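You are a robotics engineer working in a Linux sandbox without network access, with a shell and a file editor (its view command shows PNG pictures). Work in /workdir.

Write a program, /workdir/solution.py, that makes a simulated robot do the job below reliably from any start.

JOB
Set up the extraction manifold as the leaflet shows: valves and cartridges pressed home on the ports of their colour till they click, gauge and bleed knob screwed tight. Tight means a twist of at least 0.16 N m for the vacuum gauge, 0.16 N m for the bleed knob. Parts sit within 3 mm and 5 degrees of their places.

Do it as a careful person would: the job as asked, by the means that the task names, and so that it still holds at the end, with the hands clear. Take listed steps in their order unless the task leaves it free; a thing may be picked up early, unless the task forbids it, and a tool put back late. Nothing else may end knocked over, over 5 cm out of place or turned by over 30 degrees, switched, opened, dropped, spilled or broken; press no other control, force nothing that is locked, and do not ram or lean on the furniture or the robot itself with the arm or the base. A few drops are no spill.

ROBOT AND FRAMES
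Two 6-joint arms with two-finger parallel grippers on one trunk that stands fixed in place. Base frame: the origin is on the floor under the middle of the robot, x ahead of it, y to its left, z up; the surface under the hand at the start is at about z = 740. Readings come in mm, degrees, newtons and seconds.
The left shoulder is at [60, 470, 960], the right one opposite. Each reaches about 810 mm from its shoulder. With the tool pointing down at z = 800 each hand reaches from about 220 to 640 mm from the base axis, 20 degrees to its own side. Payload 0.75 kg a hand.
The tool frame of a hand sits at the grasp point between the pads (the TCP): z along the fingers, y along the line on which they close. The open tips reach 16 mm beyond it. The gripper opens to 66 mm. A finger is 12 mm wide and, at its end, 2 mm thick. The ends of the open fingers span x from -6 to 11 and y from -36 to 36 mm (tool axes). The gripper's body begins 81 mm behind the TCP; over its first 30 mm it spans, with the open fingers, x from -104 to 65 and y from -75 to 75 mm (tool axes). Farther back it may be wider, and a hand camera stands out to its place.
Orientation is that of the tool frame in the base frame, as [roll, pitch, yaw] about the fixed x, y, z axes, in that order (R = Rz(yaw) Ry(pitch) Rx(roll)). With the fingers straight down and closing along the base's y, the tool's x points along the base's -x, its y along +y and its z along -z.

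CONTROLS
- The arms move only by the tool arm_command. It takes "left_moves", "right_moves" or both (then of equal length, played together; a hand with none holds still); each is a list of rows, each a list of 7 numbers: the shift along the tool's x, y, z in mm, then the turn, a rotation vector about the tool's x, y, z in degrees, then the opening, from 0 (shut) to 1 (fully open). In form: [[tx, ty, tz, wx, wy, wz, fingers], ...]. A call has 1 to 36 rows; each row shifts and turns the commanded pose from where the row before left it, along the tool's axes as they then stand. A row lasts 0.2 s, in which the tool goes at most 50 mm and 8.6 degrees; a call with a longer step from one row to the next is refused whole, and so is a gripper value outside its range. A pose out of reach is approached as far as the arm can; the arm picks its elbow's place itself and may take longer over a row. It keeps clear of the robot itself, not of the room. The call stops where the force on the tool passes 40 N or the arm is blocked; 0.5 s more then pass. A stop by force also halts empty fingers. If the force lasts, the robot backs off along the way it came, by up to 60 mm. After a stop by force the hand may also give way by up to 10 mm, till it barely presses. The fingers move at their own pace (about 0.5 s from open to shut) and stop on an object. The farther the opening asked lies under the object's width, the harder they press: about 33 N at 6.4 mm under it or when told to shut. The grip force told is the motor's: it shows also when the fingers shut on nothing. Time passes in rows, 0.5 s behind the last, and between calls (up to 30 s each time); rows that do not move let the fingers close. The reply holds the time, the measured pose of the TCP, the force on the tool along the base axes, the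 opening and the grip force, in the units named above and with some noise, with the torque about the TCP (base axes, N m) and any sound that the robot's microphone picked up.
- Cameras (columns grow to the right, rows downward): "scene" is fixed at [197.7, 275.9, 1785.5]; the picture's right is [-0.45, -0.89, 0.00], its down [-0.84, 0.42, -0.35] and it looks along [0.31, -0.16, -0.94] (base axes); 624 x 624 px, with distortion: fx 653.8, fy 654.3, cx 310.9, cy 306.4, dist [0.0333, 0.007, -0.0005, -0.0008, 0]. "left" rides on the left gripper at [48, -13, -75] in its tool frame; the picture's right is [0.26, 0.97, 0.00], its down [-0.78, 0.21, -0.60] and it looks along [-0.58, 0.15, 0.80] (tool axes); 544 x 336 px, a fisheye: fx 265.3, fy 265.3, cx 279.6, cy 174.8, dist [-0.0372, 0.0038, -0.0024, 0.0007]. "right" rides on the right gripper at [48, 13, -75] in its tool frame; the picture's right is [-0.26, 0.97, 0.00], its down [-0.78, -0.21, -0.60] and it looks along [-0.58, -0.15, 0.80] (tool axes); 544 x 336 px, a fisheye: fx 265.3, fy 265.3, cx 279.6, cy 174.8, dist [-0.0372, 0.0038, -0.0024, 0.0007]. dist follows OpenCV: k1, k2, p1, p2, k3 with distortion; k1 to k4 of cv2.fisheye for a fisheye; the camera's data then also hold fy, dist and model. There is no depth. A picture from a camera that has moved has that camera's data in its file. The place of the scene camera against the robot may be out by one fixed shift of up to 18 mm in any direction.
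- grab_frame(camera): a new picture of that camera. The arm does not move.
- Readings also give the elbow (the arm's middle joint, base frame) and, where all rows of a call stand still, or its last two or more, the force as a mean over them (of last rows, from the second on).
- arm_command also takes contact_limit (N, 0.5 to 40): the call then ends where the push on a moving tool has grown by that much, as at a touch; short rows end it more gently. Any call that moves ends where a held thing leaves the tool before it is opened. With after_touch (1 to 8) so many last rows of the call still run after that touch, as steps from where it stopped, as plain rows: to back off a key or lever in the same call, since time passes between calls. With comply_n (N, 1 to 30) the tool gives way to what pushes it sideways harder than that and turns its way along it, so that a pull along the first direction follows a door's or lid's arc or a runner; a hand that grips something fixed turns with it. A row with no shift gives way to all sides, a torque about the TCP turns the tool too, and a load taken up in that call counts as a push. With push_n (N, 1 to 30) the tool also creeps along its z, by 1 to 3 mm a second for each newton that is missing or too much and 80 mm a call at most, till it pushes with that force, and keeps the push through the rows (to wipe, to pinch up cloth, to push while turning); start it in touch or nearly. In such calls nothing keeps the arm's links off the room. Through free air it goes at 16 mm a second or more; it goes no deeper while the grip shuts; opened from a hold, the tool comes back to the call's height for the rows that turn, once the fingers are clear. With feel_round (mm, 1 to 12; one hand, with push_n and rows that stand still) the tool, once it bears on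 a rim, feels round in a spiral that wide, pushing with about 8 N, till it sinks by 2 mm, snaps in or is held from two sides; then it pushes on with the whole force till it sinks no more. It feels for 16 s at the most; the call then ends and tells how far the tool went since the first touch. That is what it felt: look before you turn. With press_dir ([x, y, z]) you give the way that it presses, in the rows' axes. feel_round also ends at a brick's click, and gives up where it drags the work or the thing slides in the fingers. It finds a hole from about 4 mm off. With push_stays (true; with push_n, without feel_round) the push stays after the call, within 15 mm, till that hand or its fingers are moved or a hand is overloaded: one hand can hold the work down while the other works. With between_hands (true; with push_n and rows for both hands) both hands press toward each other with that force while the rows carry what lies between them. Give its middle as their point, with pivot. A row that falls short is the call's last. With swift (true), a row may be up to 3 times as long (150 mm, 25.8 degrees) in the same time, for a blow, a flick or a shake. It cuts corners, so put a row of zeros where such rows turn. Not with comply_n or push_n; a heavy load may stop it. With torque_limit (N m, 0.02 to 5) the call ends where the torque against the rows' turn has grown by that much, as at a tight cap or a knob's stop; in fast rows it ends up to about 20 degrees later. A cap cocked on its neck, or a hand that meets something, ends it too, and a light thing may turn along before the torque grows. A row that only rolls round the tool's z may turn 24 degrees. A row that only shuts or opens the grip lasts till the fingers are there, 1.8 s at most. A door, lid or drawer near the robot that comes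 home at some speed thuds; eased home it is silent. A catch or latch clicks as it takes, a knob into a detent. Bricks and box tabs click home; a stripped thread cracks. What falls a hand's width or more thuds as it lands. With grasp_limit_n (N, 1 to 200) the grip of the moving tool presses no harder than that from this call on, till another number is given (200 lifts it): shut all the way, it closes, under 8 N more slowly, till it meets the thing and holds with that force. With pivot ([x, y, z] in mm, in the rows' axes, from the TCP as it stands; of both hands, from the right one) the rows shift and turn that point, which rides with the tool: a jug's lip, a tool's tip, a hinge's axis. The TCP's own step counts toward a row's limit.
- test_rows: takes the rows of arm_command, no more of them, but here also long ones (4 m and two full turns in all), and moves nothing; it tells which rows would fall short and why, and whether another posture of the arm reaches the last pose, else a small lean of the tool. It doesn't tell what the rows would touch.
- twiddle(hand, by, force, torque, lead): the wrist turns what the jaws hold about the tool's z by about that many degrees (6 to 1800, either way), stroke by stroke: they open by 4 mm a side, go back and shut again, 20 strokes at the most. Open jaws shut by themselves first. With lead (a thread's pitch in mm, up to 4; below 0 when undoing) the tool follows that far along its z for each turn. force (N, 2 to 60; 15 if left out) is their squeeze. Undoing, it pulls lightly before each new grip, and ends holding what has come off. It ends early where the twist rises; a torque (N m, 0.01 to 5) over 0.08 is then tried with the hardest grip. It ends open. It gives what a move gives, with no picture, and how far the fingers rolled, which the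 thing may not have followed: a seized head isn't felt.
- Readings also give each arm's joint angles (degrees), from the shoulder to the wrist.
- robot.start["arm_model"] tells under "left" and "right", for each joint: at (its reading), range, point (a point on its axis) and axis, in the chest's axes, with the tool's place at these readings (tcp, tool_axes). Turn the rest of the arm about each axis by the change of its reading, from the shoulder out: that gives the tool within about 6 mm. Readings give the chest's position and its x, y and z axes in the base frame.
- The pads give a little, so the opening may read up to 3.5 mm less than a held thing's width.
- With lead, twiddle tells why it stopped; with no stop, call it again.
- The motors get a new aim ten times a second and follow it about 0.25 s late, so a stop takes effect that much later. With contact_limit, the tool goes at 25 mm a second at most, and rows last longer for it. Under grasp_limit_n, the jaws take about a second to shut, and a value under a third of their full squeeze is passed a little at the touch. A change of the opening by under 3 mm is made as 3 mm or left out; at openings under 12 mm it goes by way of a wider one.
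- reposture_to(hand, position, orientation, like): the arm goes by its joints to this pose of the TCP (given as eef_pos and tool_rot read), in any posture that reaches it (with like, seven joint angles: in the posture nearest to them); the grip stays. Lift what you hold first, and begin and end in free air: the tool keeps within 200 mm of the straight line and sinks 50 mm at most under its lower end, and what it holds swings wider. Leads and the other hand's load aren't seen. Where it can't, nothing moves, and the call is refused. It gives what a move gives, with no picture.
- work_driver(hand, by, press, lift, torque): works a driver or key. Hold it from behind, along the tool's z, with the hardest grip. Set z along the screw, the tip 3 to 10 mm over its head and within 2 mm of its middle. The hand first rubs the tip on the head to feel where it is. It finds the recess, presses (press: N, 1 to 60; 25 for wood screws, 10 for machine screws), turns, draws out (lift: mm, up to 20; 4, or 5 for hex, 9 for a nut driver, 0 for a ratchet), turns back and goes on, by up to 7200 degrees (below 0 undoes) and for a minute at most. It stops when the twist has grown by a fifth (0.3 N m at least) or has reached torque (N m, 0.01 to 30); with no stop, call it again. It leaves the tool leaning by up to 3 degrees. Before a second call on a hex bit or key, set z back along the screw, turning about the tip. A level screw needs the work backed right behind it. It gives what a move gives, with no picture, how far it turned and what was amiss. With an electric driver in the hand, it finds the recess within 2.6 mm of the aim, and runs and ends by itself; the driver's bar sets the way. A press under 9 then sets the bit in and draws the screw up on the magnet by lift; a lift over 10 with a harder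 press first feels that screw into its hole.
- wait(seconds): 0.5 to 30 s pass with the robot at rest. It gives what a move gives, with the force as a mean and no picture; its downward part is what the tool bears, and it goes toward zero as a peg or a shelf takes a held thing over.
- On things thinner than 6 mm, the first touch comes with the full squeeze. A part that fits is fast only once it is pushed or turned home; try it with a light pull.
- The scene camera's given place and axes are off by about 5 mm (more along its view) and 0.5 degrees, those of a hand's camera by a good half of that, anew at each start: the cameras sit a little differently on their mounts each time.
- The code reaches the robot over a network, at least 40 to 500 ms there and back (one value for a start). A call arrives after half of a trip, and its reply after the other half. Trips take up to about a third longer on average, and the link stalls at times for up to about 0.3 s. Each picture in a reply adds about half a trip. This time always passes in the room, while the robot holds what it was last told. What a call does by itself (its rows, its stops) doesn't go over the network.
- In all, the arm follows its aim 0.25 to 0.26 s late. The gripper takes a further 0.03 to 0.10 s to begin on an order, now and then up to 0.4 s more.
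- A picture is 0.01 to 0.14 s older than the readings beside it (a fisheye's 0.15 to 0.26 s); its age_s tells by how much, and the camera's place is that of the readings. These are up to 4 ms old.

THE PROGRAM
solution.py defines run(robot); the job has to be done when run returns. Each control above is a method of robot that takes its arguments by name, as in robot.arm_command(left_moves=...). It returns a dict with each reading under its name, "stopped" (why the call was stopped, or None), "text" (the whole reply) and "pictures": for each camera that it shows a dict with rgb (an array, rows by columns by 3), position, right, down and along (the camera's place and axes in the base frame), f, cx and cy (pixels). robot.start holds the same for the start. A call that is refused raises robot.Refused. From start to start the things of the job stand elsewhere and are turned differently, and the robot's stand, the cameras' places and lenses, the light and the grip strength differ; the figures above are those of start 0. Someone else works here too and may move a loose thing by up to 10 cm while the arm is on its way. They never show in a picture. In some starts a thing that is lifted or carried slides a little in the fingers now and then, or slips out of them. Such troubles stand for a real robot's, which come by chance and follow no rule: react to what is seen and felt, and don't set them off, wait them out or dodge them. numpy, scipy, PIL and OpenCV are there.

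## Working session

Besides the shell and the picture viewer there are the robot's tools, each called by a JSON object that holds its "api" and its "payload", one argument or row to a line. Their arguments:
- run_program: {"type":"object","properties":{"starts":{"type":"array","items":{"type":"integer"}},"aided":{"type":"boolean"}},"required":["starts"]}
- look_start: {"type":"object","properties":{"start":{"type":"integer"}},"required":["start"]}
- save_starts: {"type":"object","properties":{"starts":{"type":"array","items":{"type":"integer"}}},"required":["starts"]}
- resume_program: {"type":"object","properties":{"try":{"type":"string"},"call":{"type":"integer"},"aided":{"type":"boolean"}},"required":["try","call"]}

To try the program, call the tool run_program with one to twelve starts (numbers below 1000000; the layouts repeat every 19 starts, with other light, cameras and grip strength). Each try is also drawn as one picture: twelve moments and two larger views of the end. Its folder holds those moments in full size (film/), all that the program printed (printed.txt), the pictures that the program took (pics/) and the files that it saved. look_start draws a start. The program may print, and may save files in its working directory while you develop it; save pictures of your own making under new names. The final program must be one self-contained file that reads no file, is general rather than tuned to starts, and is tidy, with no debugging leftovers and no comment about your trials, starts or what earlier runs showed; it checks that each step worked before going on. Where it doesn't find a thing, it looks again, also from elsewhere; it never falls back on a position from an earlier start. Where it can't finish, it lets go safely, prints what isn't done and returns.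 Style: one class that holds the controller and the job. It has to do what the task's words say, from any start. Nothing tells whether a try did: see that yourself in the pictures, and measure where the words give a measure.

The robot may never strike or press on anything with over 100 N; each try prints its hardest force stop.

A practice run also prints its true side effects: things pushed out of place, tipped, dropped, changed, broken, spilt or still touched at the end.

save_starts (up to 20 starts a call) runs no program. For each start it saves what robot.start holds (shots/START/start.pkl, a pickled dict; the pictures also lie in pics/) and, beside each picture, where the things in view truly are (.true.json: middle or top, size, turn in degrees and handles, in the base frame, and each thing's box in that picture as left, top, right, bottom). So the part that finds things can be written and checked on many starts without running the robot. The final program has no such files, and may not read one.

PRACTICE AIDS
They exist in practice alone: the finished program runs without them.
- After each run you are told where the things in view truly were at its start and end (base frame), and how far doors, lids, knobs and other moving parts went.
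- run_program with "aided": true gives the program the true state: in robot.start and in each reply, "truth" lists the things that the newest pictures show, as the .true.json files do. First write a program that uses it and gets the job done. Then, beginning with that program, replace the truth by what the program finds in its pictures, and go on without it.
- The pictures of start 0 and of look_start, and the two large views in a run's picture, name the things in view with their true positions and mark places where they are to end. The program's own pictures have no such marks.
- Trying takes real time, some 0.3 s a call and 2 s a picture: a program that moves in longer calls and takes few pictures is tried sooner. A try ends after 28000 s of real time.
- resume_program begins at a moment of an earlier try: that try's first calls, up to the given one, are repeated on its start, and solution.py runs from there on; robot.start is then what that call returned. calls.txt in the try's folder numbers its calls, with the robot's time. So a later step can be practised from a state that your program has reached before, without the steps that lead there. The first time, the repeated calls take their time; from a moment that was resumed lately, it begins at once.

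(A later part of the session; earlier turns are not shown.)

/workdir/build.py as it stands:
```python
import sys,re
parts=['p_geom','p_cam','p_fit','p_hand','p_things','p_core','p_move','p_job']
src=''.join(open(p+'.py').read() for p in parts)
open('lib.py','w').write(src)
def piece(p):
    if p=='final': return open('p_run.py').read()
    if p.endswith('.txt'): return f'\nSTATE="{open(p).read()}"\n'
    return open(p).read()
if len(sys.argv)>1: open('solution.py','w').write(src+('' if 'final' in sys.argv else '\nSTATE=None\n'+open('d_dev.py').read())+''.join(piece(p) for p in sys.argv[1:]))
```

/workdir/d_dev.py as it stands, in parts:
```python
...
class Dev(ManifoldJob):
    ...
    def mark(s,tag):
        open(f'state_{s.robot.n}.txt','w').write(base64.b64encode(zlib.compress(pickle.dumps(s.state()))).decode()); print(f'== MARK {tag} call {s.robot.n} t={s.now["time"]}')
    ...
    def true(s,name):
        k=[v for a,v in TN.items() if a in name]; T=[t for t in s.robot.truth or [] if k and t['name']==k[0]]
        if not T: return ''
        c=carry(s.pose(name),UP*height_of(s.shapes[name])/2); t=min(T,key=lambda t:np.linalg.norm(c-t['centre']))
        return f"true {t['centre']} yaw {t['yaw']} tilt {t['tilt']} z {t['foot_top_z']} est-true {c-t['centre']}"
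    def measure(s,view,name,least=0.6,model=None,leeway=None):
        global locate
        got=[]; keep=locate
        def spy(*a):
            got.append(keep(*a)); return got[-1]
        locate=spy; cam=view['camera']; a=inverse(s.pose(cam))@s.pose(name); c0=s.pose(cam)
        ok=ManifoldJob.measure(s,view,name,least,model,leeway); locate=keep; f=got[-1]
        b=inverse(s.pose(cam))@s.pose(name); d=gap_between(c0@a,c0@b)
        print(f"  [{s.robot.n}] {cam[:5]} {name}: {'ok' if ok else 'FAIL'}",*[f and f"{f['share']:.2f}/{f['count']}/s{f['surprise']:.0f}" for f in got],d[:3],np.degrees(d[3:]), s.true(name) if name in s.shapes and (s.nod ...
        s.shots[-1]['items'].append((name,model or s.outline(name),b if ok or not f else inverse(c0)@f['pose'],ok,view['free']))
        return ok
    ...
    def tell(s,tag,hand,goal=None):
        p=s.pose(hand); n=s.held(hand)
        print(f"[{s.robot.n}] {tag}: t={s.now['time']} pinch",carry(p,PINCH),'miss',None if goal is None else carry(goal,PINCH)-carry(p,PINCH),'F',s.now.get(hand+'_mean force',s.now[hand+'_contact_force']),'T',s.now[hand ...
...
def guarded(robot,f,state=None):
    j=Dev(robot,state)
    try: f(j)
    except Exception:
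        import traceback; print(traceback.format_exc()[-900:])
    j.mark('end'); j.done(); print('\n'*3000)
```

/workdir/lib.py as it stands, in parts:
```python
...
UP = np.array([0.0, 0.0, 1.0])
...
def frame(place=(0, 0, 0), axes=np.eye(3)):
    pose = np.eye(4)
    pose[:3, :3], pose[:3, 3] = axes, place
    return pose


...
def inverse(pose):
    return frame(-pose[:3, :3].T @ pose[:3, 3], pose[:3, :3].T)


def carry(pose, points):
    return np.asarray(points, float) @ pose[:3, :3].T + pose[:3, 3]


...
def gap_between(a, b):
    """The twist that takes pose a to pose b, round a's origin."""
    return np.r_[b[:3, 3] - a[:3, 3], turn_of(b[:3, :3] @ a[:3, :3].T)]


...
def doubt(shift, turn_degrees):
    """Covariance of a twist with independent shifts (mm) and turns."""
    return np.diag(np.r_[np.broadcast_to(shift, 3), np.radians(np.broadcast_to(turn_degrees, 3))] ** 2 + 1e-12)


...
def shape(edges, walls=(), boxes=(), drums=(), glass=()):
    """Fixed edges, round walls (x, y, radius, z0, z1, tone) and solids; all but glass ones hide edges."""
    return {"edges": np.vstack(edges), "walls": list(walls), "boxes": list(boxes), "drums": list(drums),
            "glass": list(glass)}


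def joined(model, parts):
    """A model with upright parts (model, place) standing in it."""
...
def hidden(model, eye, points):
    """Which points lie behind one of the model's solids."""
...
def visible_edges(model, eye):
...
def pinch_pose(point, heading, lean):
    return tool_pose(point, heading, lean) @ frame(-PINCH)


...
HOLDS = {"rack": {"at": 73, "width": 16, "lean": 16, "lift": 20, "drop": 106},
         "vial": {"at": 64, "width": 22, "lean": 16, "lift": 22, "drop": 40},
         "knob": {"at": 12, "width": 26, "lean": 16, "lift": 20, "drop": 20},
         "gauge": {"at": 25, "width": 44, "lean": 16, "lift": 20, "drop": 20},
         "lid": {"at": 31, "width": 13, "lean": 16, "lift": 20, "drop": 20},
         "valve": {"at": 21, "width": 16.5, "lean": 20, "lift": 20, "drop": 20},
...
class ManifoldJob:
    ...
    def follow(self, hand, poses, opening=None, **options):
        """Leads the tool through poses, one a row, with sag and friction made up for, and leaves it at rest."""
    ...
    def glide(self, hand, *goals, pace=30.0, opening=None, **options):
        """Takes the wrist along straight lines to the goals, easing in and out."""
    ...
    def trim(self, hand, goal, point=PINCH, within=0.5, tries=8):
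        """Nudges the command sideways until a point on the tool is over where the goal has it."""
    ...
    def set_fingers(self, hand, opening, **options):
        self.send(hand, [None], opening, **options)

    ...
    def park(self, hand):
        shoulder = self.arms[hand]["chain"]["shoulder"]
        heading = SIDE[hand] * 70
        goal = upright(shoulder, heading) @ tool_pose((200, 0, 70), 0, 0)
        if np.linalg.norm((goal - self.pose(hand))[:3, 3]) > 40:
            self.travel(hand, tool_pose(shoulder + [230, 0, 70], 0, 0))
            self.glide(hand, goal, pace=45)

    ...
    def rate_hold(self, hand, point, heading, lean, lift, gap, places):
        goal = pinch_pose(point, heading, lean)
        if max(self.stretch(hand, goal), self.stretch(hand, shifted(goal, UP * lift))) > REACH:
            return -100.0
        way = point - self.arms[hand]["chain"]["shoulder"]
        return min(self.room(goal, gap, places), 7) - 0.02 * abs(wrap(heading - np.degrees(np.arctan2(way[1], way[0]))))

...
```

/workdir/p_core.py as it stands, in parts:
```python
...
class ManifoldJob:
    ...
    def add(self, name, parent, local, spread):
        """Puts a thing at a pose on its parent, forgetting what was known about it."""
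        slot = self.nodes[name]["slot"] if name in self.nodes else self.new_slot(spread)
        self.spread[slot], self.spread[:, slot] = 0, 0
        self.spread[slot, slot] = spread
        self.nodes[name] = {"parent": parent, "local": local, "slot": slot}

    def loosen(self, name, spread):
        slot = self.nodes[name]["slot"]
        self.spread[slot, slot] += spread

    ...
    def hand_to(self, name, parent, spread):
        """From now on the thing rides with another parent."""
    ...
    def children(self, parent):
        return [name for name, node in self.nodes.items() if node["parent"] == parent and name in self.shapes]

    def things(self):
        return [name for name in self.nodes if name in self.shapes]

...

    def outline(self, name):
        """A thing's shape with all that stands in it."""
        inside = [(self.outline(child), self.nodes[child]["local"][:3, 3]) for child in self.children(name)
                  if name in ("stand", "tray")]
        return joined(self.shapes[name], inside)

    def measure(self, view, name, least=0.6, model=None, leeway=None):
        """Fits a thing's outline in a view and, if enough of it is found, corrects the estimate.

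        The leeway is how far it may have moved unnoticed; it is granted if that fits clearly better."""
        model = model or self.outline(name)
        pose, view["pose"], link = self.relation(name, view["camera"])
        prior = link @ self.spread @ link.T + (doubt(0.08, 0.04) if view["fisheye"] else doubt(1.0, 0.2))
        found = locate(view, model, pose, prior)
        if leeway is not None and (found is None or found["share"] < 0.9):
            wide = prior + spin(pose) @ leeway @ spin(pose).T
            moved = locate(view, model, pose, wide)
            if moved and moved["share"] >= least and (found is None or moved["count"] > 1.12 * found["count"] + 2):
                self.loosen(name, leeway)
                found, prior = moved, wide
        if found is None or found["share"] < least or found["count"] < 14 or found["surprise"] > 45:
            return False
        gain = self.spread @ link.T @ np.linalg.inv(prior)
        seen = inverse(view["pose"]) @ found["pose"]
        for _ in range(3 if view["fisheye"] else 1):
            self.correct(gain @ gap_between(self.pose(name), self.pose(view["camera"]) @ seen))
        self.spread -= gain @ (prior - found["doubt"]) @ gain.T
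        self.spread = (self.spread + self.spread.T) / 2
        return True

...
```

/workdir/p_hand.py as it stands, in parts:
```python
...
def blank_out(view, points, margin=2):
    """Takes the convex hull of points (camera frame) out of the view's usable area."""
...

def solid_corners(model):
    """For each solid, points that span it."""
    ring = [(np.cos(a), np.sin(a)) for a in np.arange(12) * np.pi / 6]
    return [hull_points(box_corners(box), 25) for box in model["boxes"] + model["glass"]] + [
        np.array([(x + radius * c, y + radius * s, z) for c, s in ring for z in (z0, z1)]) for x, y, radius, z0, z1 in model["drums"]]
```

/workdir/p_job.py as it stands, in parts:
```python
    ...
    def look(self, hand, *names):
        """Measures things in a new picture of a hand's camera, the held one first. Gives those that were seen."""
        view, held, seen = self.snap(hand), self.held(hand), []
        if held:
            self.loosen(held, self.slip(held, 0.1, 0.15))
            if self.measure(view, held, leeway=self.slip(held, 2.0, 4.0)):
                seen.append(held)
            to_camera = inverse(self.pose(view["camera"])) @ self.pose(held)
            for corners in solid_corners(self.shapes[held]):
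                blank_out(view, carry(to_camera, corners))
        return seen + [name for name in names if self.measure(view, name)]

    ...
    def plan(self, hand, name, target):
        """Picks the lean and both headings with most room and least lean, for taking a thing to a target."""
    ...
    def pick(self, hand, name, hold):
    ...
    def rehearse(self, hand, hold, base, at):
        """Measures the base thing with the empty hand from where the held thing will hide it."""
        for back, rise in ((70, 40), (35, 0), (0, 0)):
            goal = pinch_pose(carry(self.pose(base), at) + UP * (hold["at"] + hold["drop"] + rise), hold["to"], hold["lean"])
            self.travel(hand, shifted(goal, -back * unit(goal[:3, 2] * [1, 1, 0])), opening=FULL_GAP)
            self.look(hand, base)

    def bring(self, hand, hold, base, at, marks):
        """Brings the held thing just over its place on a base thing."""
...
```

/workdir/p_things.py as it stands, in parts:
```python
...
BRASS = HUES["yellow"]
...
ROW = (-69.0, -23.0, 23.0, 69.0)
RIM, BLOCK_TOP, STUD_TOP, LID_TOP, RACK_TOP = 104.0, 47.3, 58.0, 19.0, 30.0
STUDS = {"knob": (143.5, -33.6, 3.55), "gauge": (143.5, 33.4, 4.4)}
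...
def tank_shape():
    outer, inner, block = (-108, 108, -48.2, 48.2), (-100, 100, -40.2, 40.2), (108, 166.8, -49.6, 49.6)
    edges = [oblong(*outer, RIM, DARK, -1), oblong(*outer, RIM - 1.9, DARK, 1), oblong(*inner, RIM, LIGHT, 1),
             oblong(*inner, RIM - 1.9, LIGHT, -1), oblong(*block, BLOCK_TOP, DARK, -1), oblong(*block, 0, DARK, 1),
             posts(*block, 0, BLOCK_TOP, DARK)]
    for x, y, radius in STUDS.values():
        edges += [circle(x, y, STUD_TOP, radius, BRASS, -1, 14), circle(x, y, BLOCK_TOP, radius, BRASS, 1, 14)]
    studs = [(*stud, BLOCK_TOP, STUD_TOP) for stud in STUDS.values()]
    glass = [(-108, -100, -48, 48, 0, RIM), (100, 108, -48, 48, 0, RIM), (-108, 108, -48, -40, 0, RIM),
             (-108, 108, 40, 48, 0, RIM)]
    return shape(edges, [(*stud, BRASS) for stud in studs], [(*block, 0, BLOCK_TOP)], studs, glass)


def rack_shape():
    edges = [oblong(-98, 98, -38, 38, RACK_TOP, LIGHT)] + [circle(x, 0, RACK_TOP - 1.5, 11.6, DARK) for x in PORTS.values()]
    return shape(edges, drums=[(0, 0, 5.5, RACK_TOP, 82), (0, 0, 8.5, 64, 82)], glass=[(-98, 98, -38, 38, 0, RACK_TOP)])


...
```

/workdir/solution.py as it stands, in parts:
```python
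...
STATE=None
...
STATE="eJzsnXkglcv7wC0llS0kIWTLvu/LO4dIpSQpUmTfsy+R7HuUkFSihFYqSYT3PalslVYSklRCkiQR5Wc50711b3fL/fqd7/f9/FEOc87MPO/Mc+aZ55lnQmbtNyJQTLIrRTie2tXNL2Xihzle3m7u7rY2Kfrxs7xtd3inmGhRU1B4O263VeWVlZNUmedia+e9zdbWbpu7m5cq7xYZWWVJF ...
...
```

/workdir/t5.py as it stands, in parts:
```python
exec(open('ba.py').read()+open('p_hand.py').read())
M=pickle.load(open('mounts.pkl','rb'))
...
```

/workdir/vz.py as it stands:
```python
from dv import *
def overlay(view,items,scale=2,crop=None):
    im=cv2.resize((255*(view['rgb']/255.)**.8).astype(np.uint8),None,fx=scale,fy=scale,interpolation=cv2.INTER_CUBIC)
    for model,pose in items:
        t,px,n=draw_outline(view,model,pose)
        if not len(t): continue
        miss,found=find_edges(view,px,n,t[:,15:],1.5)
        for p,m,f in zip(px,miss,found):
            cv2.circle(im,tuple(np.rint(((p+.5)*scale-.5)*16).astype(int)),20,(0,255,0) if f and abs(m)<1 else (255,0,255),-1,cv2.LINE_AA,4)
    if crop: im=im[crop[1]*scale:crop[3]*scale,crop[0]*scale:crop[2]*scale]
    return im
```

View /workdir/v/a.png

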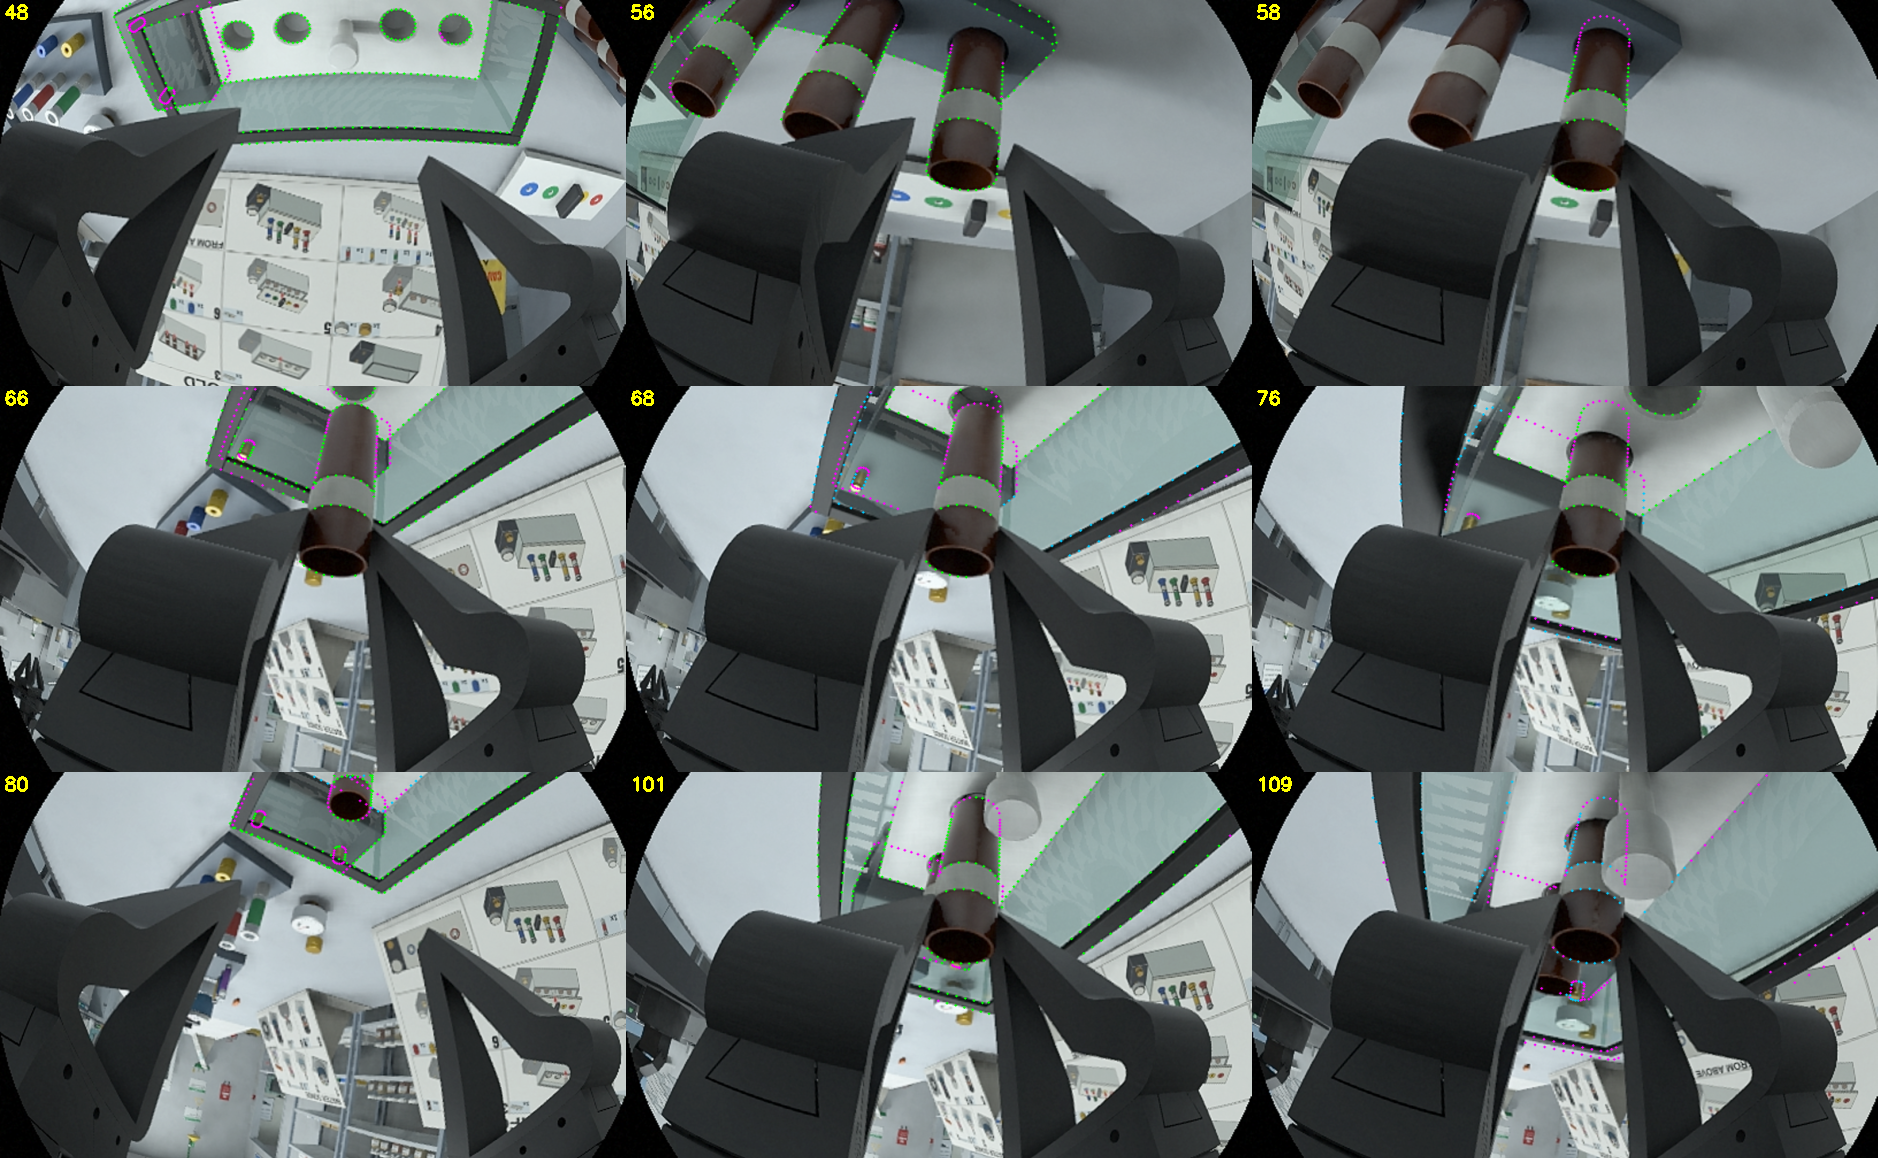

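```bash
cd /workdir && python3 - <<'E'
s=open('p_core.py').read()
a=s.index("    def outline(self"); b=s.index("    def measure")
s=s[:a]+'''    def outline(self, view, name):
        """The edges of a thing, and of what is packed in it, that nothing hides from the view's camera."""
        inside = [child for child in self.children(name) if name in ("stand", "tray")]
        model = joined(self.shapes[name], [(self.shapes[child], self.nodes[child]["local"][:3, 3]) for child in inside])
        pose, eye = self.pose(name), self.pose(view["camera"])[:3, 3]
        table = visible_edges(model, carry(inverse(pose), eye))
        for other in self.things():
            if other != name and other not in inside:
                back = inverse(self.pose(other))
                table = table[~hidden(self.shapes[other], carry(back, eye), carry(back @ pose, table[:, :3]))]
        return shape([table])

'''+s[b:]
s=s.replace("model = model or self.outline(name)","model = model or self.outline(view, name)")
open('p_core.py','w').write(s)
s=open('d_dev.py').read()
s=s.replace("locate=spy; cam=","model=model or s.outline(view,name); locate=spy; cam=").replace("model or s.outline(name),b","model,b")
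open('d_dev.py','w').write(s)
s=open('p_things.py').read()
s=s.replace('''    return shape(edges, drums=[(0, 0, 5.5, RACK_TOP, 82), (0, 0, 8.5, 64, 82)], glass=[(-98, 98, -38, 38, 0, RACK_TOP)])''','''    return shape(edges, (), [(-98, 98, -38, 38, 0, RACK_TOP - 1.5)], [(0, 0, 5.5, RACK_TOP, 82), (0, 0, 8.5, 64, 82)])''')
s=s.replace('''    return shape(edges, [(*stud, BRASS) for stud in studs], [(*block, 0, BLOCK_TOP)], studs, glass)''','''    seal = [(*wall[:4], RIM - 1.9, RIM) for wall in glass]
    return shape(edges, [(*stud, BRASS) for stud in studs], [(*block, 0, BLOCK_TOP)] + seal, studs, glass)''')
s=s.replace("RIM, BLOCK_TOP, STUD_TOP, LID_TOP, RACK_TOP = 104.0, 47.3, 58.0, 19.0, 30.0","FLOOR, RIM, BLOCK_TOP, STUD_TOP, LID_TOP, RACK_TOP, HOLE_FLOOR = 11.0, 104.0, 47.3, 58.0, 19.0, 30.0, 5.0")
open('p_things.py','w').write(s)
s=open('p_job.py').read()
s=s.replace('''            to_camera = inverse(self.pose(view["camera"])) @ self.pose(held)
            for corners in solid_corners(self.shapes[held]):
                blank_out(view, carry(to_camera, corners))
''','')
open('p_job.py','w').write(s)
s=open('p_hand.py').read()
s=s[:s.index("\n\ndef solid_corners")]
open('p_hand.py','w').write(s)
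E
cat > x4.py <<'E'
def job(j):
    j.park('left'); h='right'
    n='knob'; at=(*STUDS[n][:2],BLOCK_TOP)
    hold=j.plan(h,n,j.pose('tank')@frame(at)); j.rehearse(h,{**hold,'drop':30},'tank',at); j.pick(h,n,hold); j.tell('picked',h); j.mark('picked')
    goal=j.bring(h,hold,'tank',at,['tank']); j.mark('brought')
    tip=j.nodes[n]['local'][:3,3]
    j.glide(h,goal(15),pace=4); j.look(h,'tank'); j.trim(h,goal(15),tip,within=.5); j.tell('trim',h,goal(15)); j.mark('over')
    for z in (10,6,2,-2):
        if j.glide(h,goal(z),pace=3): break
        j.tell(f'z{z}',h,goal(z)); j.look(h,'tank')
def run(robot): guarded(robot,job,STATE)
E
python3 build.py runs/011_start0/state_113.txt x4.py
```

```text
(no output)
```

{"api": "resume_program", "payload": {
  "try": "011_start0",
  "call": 113,
  "aided": true
}}

```text
start 0: the program ran to its end; ended at 289 s after 45 calls; force stops 0; side effects: sp bleed is still touched; picture: runs/012_start0/film.png
truly, at the start (base frame, mm): vial rack middle [391.0, 325.0, 781.0], turned -103.0 degrees; amber vial middle [555.0, 358.0, 782.0], turned -115.0 degrees; amber vial middle [536.0, 317.0, 782.0], turned -115.0 degrees; amber vial middle [517.0, 275.0, 782.0], turned -115.0 degrees; amber vial middle [497.0, 233.0, 782.0], turned -115.0 degrees; manifold lid middle [739.0, 365.0, 760.0], turned -97.0 degrees; flow valve middle [463.0, -269.0, 764.0], turned -110.0 degrees; flow valve middle [495.0, -183.0, 764.0], turned -110.0 degrees; flow valve middle [447.0, -312.0, 764.0], turned -110.0 degrees; flow valve middle [479.0, -226.0, 764.0], turned -110.0 degrees; extraction cartridge middle [526.0, -243.0, 786.0], turned -110.0 degrees; extraction cartridge middle [494.0, -329.0, 787.0], turned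 -110.0 degrees; extraction cartridge middle [542.0, -200.0, 786.0], turned -110.0 degrees; extraction cartridge middle [510.0, -286.0, 787.0], turned -110.0 degrees; vacuum gauge middle [613.0, -227.0, 757.0], turned -79.0 degrees; bleed knob middle [661.0, -311.0, 750.0], turned -106.0 degrees
truly, at the end (base frame, mm): vial rack middle [537.0, 72.0, 792.0], turned -90.0 degrees; amber vial middle [537.0, -4.0, 792.0], turned -174.0 degrees; amber vial middle [538.0, 37.0, 792.0], turned -180.0 degrees; amber vial middle [516.0, 275.0, 782.0], turned -115.0 degrees; amber vial middle [497.0, 233.0, 782.0], turned -115.0 degrees; manifold lid middle [739.0, 365.0, 760.0], turned -97.0 degrees; flow valve middle [463.0, -269.0, 764.0], turned -110.0 degrees; flow valve middle [495.0, -183.0, 764.0], turned -110.0 degrees; flow valve middle [447.0, -312.0, 764.0], turned -110.0 degrees; flow valve middle [479.0, -226.0, 764.0], turned -110.0 degrees; extraction cartridge middle [526.0, -243.0, 786.0], turned -110.0 degrees; extraction cartridge middle [494.0, -329.0, 787.0], turned -110.0 degrees; extraction cartridge middle [542.0, -200.0, 786.0], turned -110.0 degrees; extraction cartridge middle [510.0, -286.0, 787.0], turned -110.0 degrees; vacuum gauge middle [613.0, -227.0, 757.0], turned -79.0 degrees; bleed knob middle [501.0, -74.0, 807.0], turned -86.0 degrees
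```

```bash
cd /workdir; grep -v '^$' $(ls -d runs/* | tail -1)/printed.txt; head -3 runs/011_start0/calls.txt; tail -1 runs/011_start0/calls.txt
```

```text
plan knob {'at': 12.0, 'width': 26.0, 'lean': 16.0, 'lift': 20.0, 'drop': 20.0, 'from': 15.0, 'to': 40.0, 'score': 8.2}
  [117] right tank: ok 0.94/228/s2 [ 5.5 -8.2 -7.9] [-1.4  0.  -1.2] 
  [119] right tank: ok 0.94/212/s2 [ 0.5 -0.4  1. ] [-0.   0.  -0.1] 
  [121] right tank: ok 0.90/181/s4 [-1.3 -0.8  0.2] [-0.1  0.1  0. ] 
  [123] right knob: ok 0.80/35/s1 [ 1.8  0.2 -0.6] [ 0.  -0.  -0.1] 
  [125] right knob: ok 0.84/36/s1 [ 0.6 -0.2 -0.5] [0.  0.  0.1] 
  [127] right knob: ok 0.75/33/s1 [ 0.5  0.  -0.2] [ 0.   0.1 -0. ] 
  [129] right knob: ok 0.91/41/s1 [ 0.6  0.1 -0.4] [ 0.   0.1 -0. ] 
  [134] right knob: ok 1.00/26/s0 [ 0.4 -0.  -0.1] [ 0.  0. -0.] true [661.0, -311.0, 750.0] yaw -107.0 tilt 0 z [740.0, 759.0] est-true [ 2.9  5.1 -0.7]
  [136] right knob: ok 1.00/26/s0 [-0. -0. -0.] [0. 0. 0.] true [659.0, -312.0, 760.0] yaw -107.0 tilt 0 z [750.0, 770.0] est-true [ 2.6  5.1 -0.2]
[136] picked: t=256.1 pinch [ 661.5 -306.7  761.4] miss None F [15.4, 3.4, -3.3] T [-0.13, 0.23, -0.01] gap 25.0 32.9
== MARK picked call 136 t=256.1
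  [138] right knob: ok 0.96/25/s0 [-0.  0.  0.] [-0.  0. -0.] true [497.0, -80.0, 878.0] yaw -82.0 tilt 1 z [868.0, 888.0] est-true [ 1.1  3.9 -0.7]
  [138] right tank: ok 0.97/139/s2 [-1.3 -0.6 -0.3] [-0.2  0.   0.1] 
  [140] right knob: ok 0.96/25/s0 [-0.  -0.   0.1] [ 0. -0.  0.] true [502.0, -74.0, 816.0] yaw -81.0 tilt 1 z [807.0, 826.0] est-true [ 1.6  4.1 -0.6]
  [140] right tank: ok 0.95/102/s1 [ 0.4 -0.5  0.3] [-0. -0. -0.] 
== MARK brought call 140 t=266.1
  [142] right knob: ok 0.96/25/s0 [-0.  -0.   0.1] [0. 0. 0.] true [503.0, -74.0, 815.0] yaw -82.0 tilt 1 z [806.0, 825.0] est-true [ 1.   4.5 -0.6]
  [142] right tank: ok 0.97/105/s1 [ 0.3 -0.1  0.1] [-0. -0. -0.] 
[150] trim: t=276.7 pinch [502.5 -68.2 815.8] miss [-0.1 -1.  -2.1] F [7.7, 7.6, -0.5] T [-0.16, 0.17, -0.01] gap 25.0 33.0
== MARK over call 150 t=276.7
[151] z10: t=279.3 pinch [501.5 -69.9 811. ] miss [ 0.9  0.7 -2.3] F [-0.5, -1.2, -0.6] T [-0.09, 0.18, -0.02] gap 25.0 32.9
  [152] right knob: ok 1.00/26/s0 [-0.  0.  0.] [0. 0. 0.] true [501.0, -75.0, 810.0] yaw -86.0 tilt 1 z [801.0, 820.0] est-true [ 0.9  4.7 -0.4]
  [152] right tank: ok 0.94/98/s1 [ 0.1 -0.1  0.2] [-0. -0. -0.] 
[153] z6: t=281.9 pinch [503.5 -68.4 810.5] miss [-1.  -0.8 -5.8] F [-0.1, 0.7, 3.3] T [-0.09, 0.12, 0.0] gap 25.0 33.1
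  [154] right knob: ok 1.00/26/s0 [-0. -0.  0.] [0. 0. 0.] true [502.0, -73.0, 810.0] yaw -86.0 tilt 0 z [800.0, 819.0] est-true [ 1.3  4.4 -1.4]
  [154] right tank: ok 0.97/100/s1 [-0.3  0.  -0.1] [-0.  0.  0.] 
[155] z2: t=285.0 pinch [504.1 -68.  810.2] miss [-1.6 -1.2 -9.5] F [-11.0, -10.5, 2.7] T [0.08, -0.21, 0.03] gap 25.0 33.2
  [156] right knob: ok 0.96/25/s0 [-0.1 -0.  -0. ] [-0.  0.  0.] true [503.0, -73.0, 809.0] yaw -86.0 tilt 4 z [799.0, 820.0] est-true [ 0.7  4.9 -0.8]
  [156] right tank: ok 0.97/103/s0 [-0.2 -0.  -0.1] [-0.  0.  0.] 
[157] z-2: t=288.5 pinch [505.6 -67.1 805.3] miss [-3.  -2.1 -8.5] F [-2.5, -3.4, 8.3] T [-0.04, 0.01, -0.04] gap 24.6 32.9
  [158] right knob: ok 0.38/10/s0 1.00/27/s4 [-2.5 -2.2  2.3] [-0.8 -0.2 -0. ] true [501.0, -74.0, 807.0] yaw -86.0 tilt 0 z [798.0, 817.0] est-true [ 1.9  4.5 -1.2]
  [158] right tank: ok 0.91/95/s1 [ 0.3 -0.1  0.1] [-0. -0. -0.] 
== MARK end call 158 t=288.5
1 5.0 s arm_command
2 9.2 s arm_command
3 10.1 s arm_command
113 207.9 s grab_frame
```

```bash
cd /workdir; python3 show.py 012 121 129 134 140 152 154 156 158 s=2.2 crop=160,0,440,220 c=3
```

```text
(no output)
```

View /workdir/v/a.png

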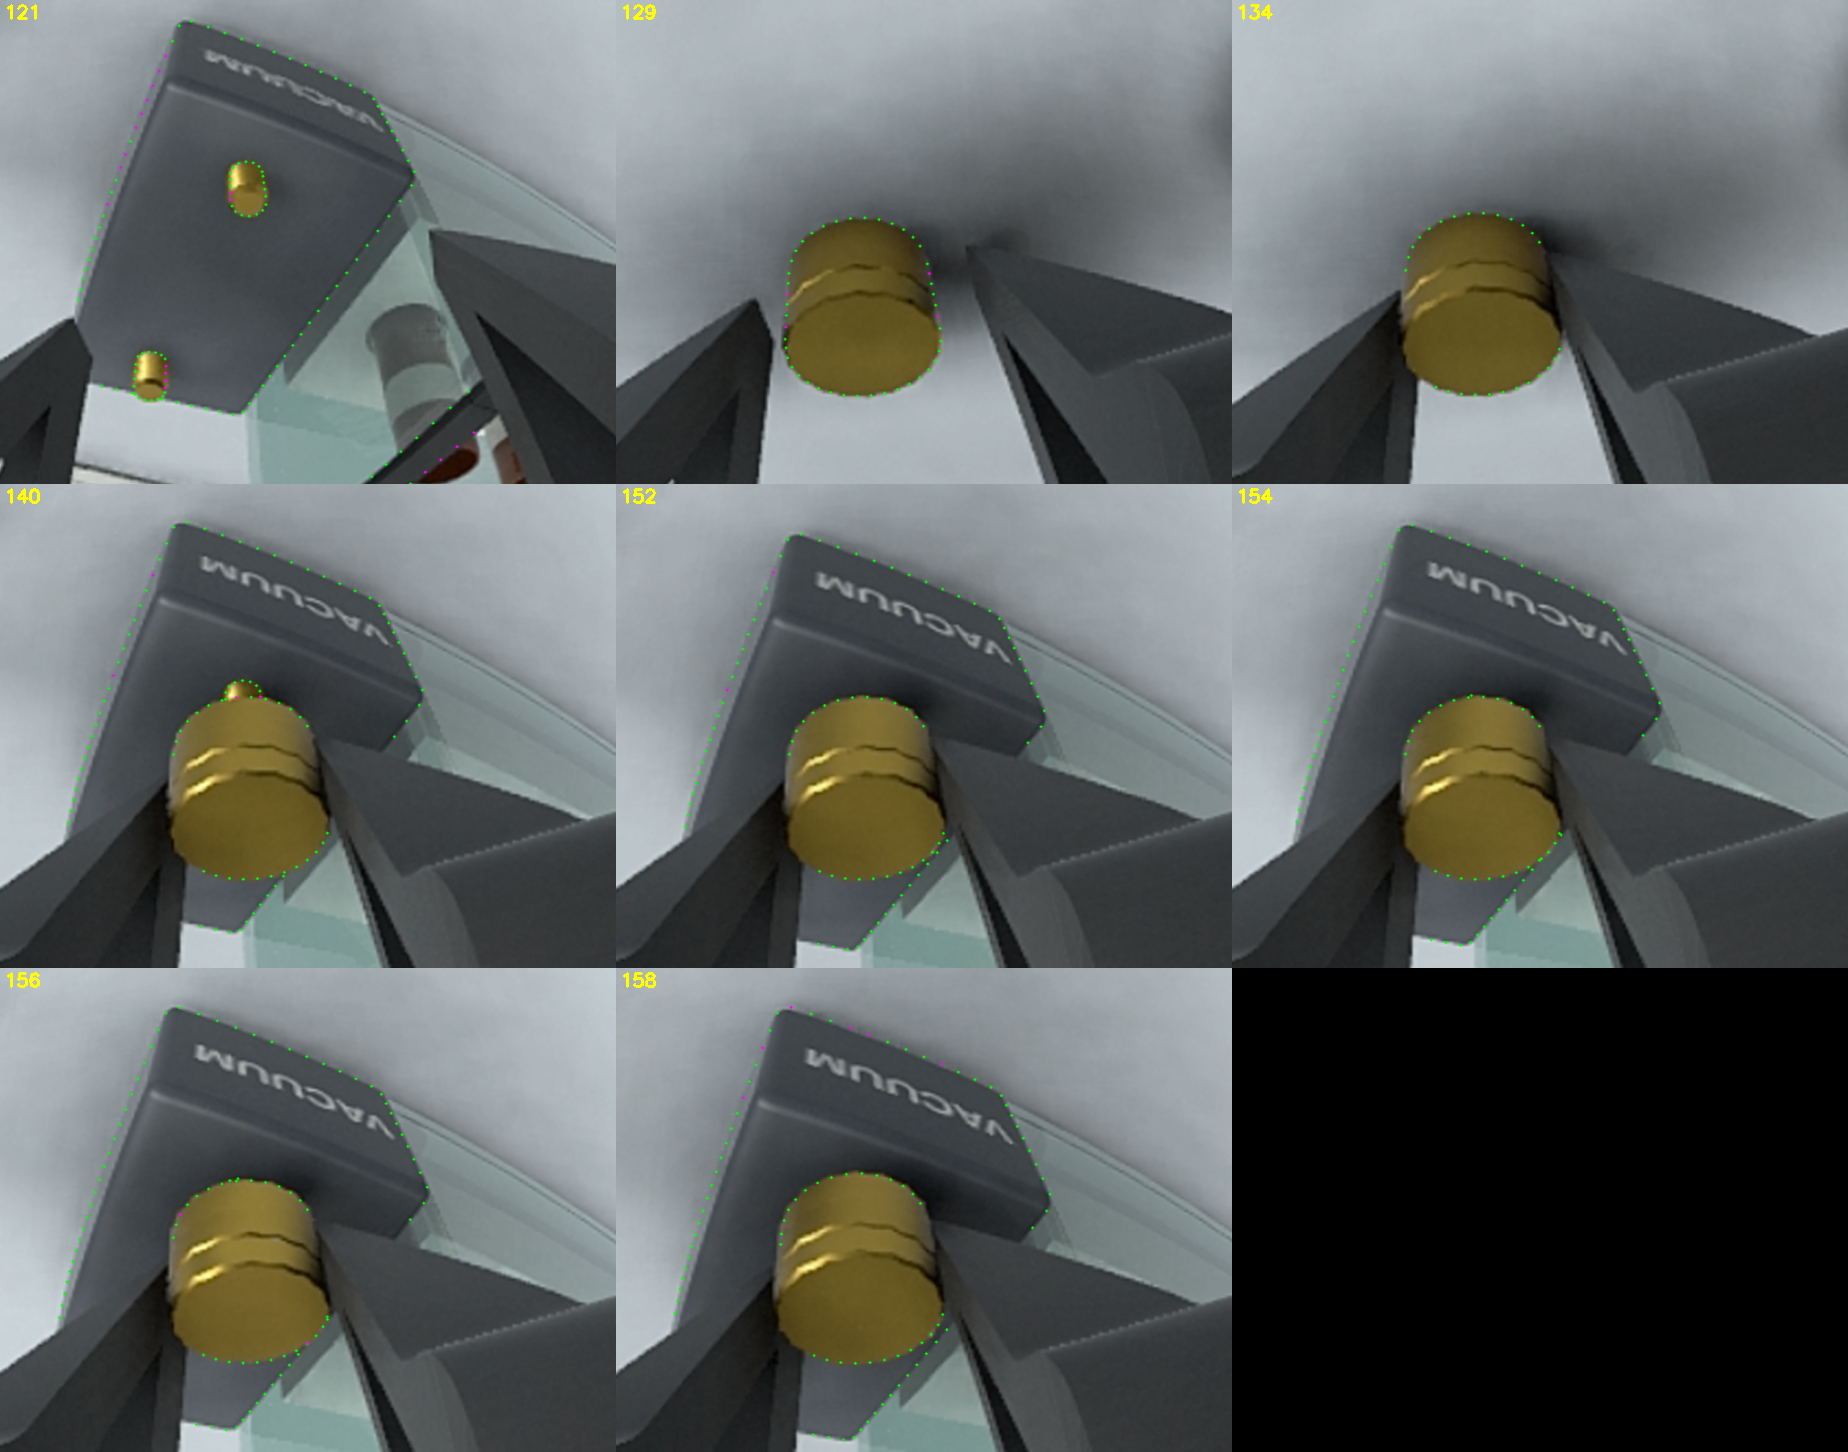

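```bash
cd /workdir && cat > x5.py <<'E'
def job(j):
    h='right'; n='knob'; hold=HOLDS[n]; j.set_fingers(h,hold['width']+7)
    j.hand_to(n,'tank',doubt(.1,.1)); z=j.nodes[n]['local'][2,3]; j.add(n,'tank',frame((*STUDS[n][:2],z)),doubt([.3,.3,1],.3))
    j.look(h,'tank',n); print(j.true(n))
    places={o:j.pose(o) for o in j.things() if o!=n}
    for lean in (16,20,24,28,32): print(lean,[(hd,round(j.rate_hold(h,carry(j.pose(n),UP*2),hd,lean,0,33,places))) for hd in range(-20,140,10)])
    def P(hd): return pinch_pose(carry(j.pose(n),UP*hold['at']),hd,24)
    j.glide(h,P(40),pace=5); cur=40
    for k in range(14):
        j.follow(h,[P(a) for a in np.linspace(cur,115,1+int((115-cur)/7))[1:]]); j.trim(h,P(115),within=1,tries=2)
        j.set_fingers(h,0,grasp_limit_n=12); j.tell('shut',h,P(115))
        j.follow(h,[P(a) for a in np.linspace(115,35,14)[1:]]); cur=35; j.tell('turned',h,P(35)); print('   rot miss',np.degrees(gap_between(j.pose(h),P(35))[3:]))
        j.set_fingers(h,hold['width']+7); j.loosen(n,doubt([0,0,.5],0)); j.look(h,'tank',n); print(k,j.nodes[n]['local'][:3,3],j.true(n))
def run(robot): guarded(robot,job,STATE)
E
python3 build.py runs/012_start0/state_158.txt x5.py; tail -1 runs/012_start0/calls.txt; head -1 runs/012_start0/calls.txt
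```

```text
158 288.8 s grab_frame
1 5.0 s arm_command
```

{"api": "resume_program", "payload": {
  "try": "012_start0",
  "call": 158,
  "aided": true
}}

```text
start 0: the program ran to its end; ended at 478 s after 93 calls; force stops 0; side effects: none; picture: runs/013_start0/film.png
truly, at the start (base frame, mm): vial rack middle [391.0, 325.0, 781.0], turned -103.0 degrees; amber vial middle [555.0, 358.0, 782.0], turned -115.0 degrees; amber vial middle [536.0, 317.0, 782.0], turned -115.0 degrees; amber vial middle [517.0, 275.0, 782.0], turned -115.0 degrees; amber vial middle [497.0, 233.0, 782.0], turned -115.0 degrees; manifold lid middle [739.0, 365.0, 760.0], turned -97.0 degrees; flow valve middle [463.0, -269.0, 764.0], turned -110.0 degrees; flow valve middle [495.0, -183.0, 764.0], turned -110.0 degrees; flow valve middle [447.0, -312.0, 764.0], turned -110.0 degrees; flow valve middle [479.0, -226.0, 764.0], turned -110.0 degrees; extraction cartridge middle [526.0, -243.0, 786.0], turned -110.0 degrees; extraction cartridge middle [494.0, -329.0, 787.0], turned -110.0 degrees; extraction cartridge middle [542.0, -200.0, 786.0], turned -110.0 degrees; extraction cartridge middle [510.0, -286.0, 787.0], turned -110.0 degrees; vacuum gauge middle [613.0, -227.0, 757.0], turned -79.0 degrees; bleed knob middle [661.0, -311.0, 750.0], turned -106.0 degrees
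truly, at the end (base frame, mm): vial rack middle [537.0, 72.0, 792.0], turned -90.0 degrees; amber vial middle [537.0, -4.0, 792.0], turned -174.0 degrees; amber vial middle [538.0, 37.0, 792.0], turned -180.0 degrees; amber vial middle [516.0, 275.0, 782.0], turned -115.0 degrees; amber vial middle [497.0, 233.0, 782.0], turned -115.0 degrees; manifold lid middle [739.0, 365.0, 760.0], turned -97.0 degrees; flow valve middle [463.0, -269.0, 764.0], turned -110.0 degrees; flow valve middle [495.0, -183.0, 764.0], turned -110.0 degrees; flow valve middle [447.0, -312.0, 764.0], turned -110.0 degrees; flow valve middle [479.0, -226.0, 764.0], turned -110.0 degrees; extraction cartridge middle [526.0, -243.0, 786.0], turned -110.0 degrees; extraction cartridge middle [494.0, -329.0, 787.0], turned -110.0 degrees; extraction cartridge middle [542.0, -200.0, 786.0], turned -110.0 degrees; extraction cartridge middle [510.0, -286.0, 787.0], turned -110.0 degrees; vacuum gauge middle [613.0, -227.0, 757.0], turned -79.0 degrees; bleed knob middle [501.0, -74.0, 803.0], turned -127.0 degrees
```

```bash
cd /workdir; grep -v '^$' $(ls -d runs/* | tail -1)/printed.txt | grep -v 'right tank: ok\|right knob: ok'
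```

```text
true [501.0, -74.0, 807.0] yaw -86.0 tilt 0 z [798.0, 817.0] est-true [ 1.5  4.5 -1.1]
16 [(-20, -5), (-10, -4), (0, -1), (10, -1), (20, 0), (30, 1), (40, 3), (50, 3), (60, 3), (70, 3), (80, 3), (90, 2), (100, 2), (110, 2), (120, -100), (130, -100)]
20 [(-20, -5), (-10, -3), (0, -1), (10, -1), (20, 1), (30, 3), (40, 3), (50, 3), (60, 3), (70, 2), (80, 2), (90, 2), (100, 2), (110, 2), (120, 1), (130, -100)]
24 [(-20, -5), (-10, -4), (0, -1), (10, 0), (20, 1), (30, 3), (40, 3), (50, 3), (60, 2), (70, 2), (80, 2), (90, 2), (100, 2), (110, 2), (120, 1), (130, -100)]
28 [(-20, -5), (-10, -4), (0, -1), (10, 0), (20, 2), (30, 2), (40, 3), (50, 3), (60, 2), (70, 2), (80, 2), (90, 2), (100, 2), (110, 1), (120, 1), (130, -100)]
32 [(-20, -5), (-10, -4), (0, -1), (10, 1), (20, 2), (30, 2), (40, 3), (50, 2), (60, 2), (70, 2), (80, 2), (90, 2), (100, 1), (110, 1), (120, 1), (130, -100)]
[165] shut: t=302.4 pinch [501.7 -69.3 806.5] miss [ 0.8 -0.1  1.9] F [-16.62, -11.41, -0.03] T [0.03, -0.25, -0.11] gap 25.6 9.7
[166] turned: t=306.6 pinch [501.9 -69.9 805.9] miss [0.6 0.4 2.5] F [1.1, 0.4, -3.3] T [0.24, -0.16, 0.03] gap 25.6 9.9
   rot miss [-0.2 -0.2 -0. ]
0 [143.6 -33.7  55.7] true [501.0, -74.0, 807.0] yaw -166.0 tilt 0 z [797.0, 816.0] est-true [ 1.3  4.4 -1.2]
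[170] shut: t=313.4 pinch [500.9 -68.9 807.8] miss [ 1.4 -0.7  0.5] F [3.86, 2.61, 1.46] T [0.05, 0.11, 0.12] gap 25.2 9.4
[171] turned: t=317.6 pinch [501.8 -69.5 807.5] miss [ 0.5 -0.1  0.7] F [-6.0, -5.9, 0.4] T [0.19, -0.26, 0.05] gap 25.2 9.8
   rot miss [ 0.1 -0.3 -0. ]
1 [143.6 -33.8  55.3] true [501.0, -74.0, 807.0] yaw 114.0 tilt 0 z [797.0, 816.0] est-true [ 1.3  4.4 -1.7]
[175] shut: t=325.4 pinch [501.  -69.  807.7] miss [ 1.3 -0.5  0.1] F [-0.66, -0.88, 1.46] T [-0.2, 0.18, 0.01] gap 25.4 9.9
[176] turned: t=329.6 pinch [502.  -69.5 807.3] miss [ 0.3 -0.1  0.6] F [-5.0, -5.7, -0.6] T [0.17, -0.27, 0.03] gap 25.4 9.8
   rot miss [-0.1 -0.2  0.2]
2 [143.6 -33.8  55. ] true [501.0, -74.0, 806.0] yaw 29.0 tilt 0 z [797.0, 816.0] est-true [ 1.3  4.4 -0.9]
[182] shut: t=339.5 pinch [501.4 -70.8 803.8] miss [0.8 1.2 3.8] F [5.02, 3.65, -1.25] T [0.01, 0.17, -0.01] gap 25.2 9.6
[183] turned: t=343.7 pinch [500.4 -70.5 803.5] miss [1.8 0.9 4.1] F [-5.8, -6.6, -1.6] T [0.25, -0.23, 0.03] gap 25.2 10.2
   rot miss [ 0.4 -0.5  0.1]
3 [143.6 -33.8  54.6] true [501.0, -74.0, 806.0] yaw -50.0 tilt 0 z [796.0, 815.0] est-true [ 1.2  4.4 -1.3]
[188] shut: t=352.5 pinch [501.1 -69.1 804.7] miss [ 1.2 -0.4  2.4] F [8.69, 6.29, 0.07] T [0.0, -0.01, -0.03] gap 25.4 9.6
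[189] turned: t=356.6 pinch [501.7 -69.6 804.2] miss [0.5 0.1 3. ] F [-1.9, -3.5, -0.2] T [0.23, -0.28, 0.03] gap 25.4 10.1
   rot miss [-0.  -0.2  0.1]
4 [143.7 -33.8  54.4] true [501.0, -74.0, 806.0] yaw -131.0 tilt 0 z [796.0, 815.0] est-true [ 1.2  4.4 -1.5]
[195] shut: t=366.2 pinch [501.6 -70.9 804.5] miss [0.6 1.3 2.4] F [13.44, 8.5, -0.27] T [-0.1, 0.0, 0.01] gap 25.6 9.9
[196] turned: t=370.4 pinch [500.2 -70.5 803.9] miss [2.  0.9 3.1] F [-5.9, -5.3, -0.1] T [0.23, -0.03, 0.01] gap 25.6 10.2
   rot miss [ 0.3 -0.6  0.4]
5 [143.7 -33.8  54. ] true [501.0, -74.0, 805.0] yaw 149.0 tilt 0 z [796.0, 815.0] est-true [ 1.2  4.4 -0.9]
[202] shut: t=380.4 pinch [501.6 -70.7 806.1] miss [0.6 1.1 0.5] F [6.71, 4.96, 0.03] T [-0.1, 0.07, -0.04] gap 25.2 9.7
[203] turned: t=384.5 pinch [500.9 -70.  805.4] miss [1.3 0.4 1.3] F [-3.7, -4.6, 2.0] T [-0.08, -0.07, 0.03] gap 25.2 9.7
   rot miss [ 0.1 -0.2 -0. ]
6 [143.7 -33.8  53.8] true [501.0, -74.0, 805.0] yaw 70.0 tilt 0 z [796.0, 815.0] est-true [ 1.2  4.4 -1.1]
[207] shut: t=392.4 pinch [501.4 -69.1 803.6] miss [ 0.8 -0.4  2.8] F [2.29, 0.89, 0.19] T [0.18, -0.2, -0.16] gap 25.2 9.5
[208] turned: t=396.5 pinch [501.8 -69.6 803.2] miss [ 0.4 -0.   3.2] F [-1.2, 0.6, 0.3] T [0.33, -0.15, 0.02] gap 25.2 9.2
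   rot miss [-0.1 -0.3  0.3]
7 [143.7 -33.8  53.6] true [501.0, -74.0, 805.0] yaw -11.0 tilt 0 z [795.0, 814.0] est-true [ 1.2  4.4 -1.3]
[214] shut: t=405.4 pinch [501.6 -70.4 805.5] miss [0.5 0.8 0.6] F [5.58, 3.33, -0.52] T [0.13, -0.01, -0.04] gap 25.2 9.6
[215] turned: t=409.5 pinch [501.  -70.1 805. ] miss [1.2 0.5 1.1] F [0.9, 2.2, -0.7] T [-0.01, 0.22, -0.09] gap 25.2 9.7
   rot miss [ 0.2 -0.3  0.3]
8 [143.7 -33.9  53.1] true [501.0, -74.0, 805.0] yaw -91.0 tilt 0 z [795.0, 814.0] est-true [ 1.2  4.4 -1.8]
[221] shut: t=418.6 pinch [501.6 -69.6 804.9] miss [0.6 0.  0.8] F [1.66, 0.44, 0.01] T [0.2, -0.11, -0.07] gap 25.6 9.3
[222] turned: t=422.8 pinch [501.4 -69.8 804.6] miss [0.8 0.2 1.1] F [-0.4, -1.5, 0.2] T [0.02, 0.08, -0.06] gap 25.6 9.6
   rot miss [-0.1 -0.2  0.2]
9 [143.7 -33.9  52.9] true [501.0, -74.0, 804.0] yaw -172.0 tilt 0 z [795.0, 814.0] est-true [ 1.1  4.4 -1. ]
[228] shut: t=431.7 pinch [501.5 -69.4 806.2] miss [ 0.6 -0.2 -0.7] F [1.41, 0.28, 1.72] T [0.03, -0.03, -0.07] gap 25.6 9.7
[229] turned: t=436.4 pinch [501.9 -69.3 805.8] miss [ 0.2 -0.3 -0.3] F [0.4, 0.2, 0.5] T [-0.1, 0.33, -0.01] gap 25.4 9.2
   rot miss [-0.  -0.   0.2]
10 [143.7 -33.9  52.7] true [501.0, -74.0, 804.0] yaw 109.0 tilt 0 z [795.0, 814.0] est-true [ 1.2  4.4 -1.2]
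[235] shut: t=445.6 pinch [501.3 -69.5 802.6] miss [ 0.8 -0.1  2.7] F [-8.1, -5.85, -0.7] T [0.19, -0.2, -0.12] gap 25.4 9.7
[236] turned: t=449.8 pinch [501.7 -69.9 802.3] miss [0.5 0.3 2.9] F [-0.4, 0.6, 0.4] T [0.06, 0.03, -0.01] gap 25.4 9.1
   rot miss [ 0.  -0.2 -0.1]
11 [143.7 -33.9  52.5] true [501.0, -74.0, 804.0] yaw 28.0 tilt 0 z [794.0, 813.0] est-true [ 1.1  4.4 -1.4]
[242] shut: t=459.1 pinch [502.  -70.4 807.8] miss [ 0.1  0.8 -2.7] F [-4.67, -3.2, 0.58] T [-0.18, 0.28, 0.18] gap 25.4 9.7
[243] turned: t=463.3 pinch [502.1 -69.6 807. ] miss [ 0.   0.  -1.9] F [1.8, 0.0, 1.6] T [-0.33, 0.15, -0.07] gap 25.2 9.9
   rot miss [-0.  -0.   0.2]
12 [143.7 -33.9  52.1] true [501.0, -74.0, 803.0] yaw -46.0 tilt 0 z [794.0, 813.0] est-true [ 1.1  4.4 -0.8]
[248] shut: t=471.5 pinch [501.1 -69.7 802.1] miss [1.  0.2 2.6] F [1.17, 0.61, -0.25] T [-0.12, 0.24, 0.05] gap 25.4 10.1
[249] turned: t=475.7 pinch [501.3 -69.8 802. ] miss [0.8 0.3 2.7] F [-4.9, -5.0, 0.0] T [0.27, -0.19, 0.06] gap 25.6 9.8
   rot miss [ 0.1 -0.4 -0. ]
13 [143.7 -33.9  51.7] true [501.0, -74.0, 803.0] yaw -127.0 tilt 0 z [794.0, 813.0] est-true [ 1.1  4.4 -1.2]
== MARK end call 251 t=477.3
```

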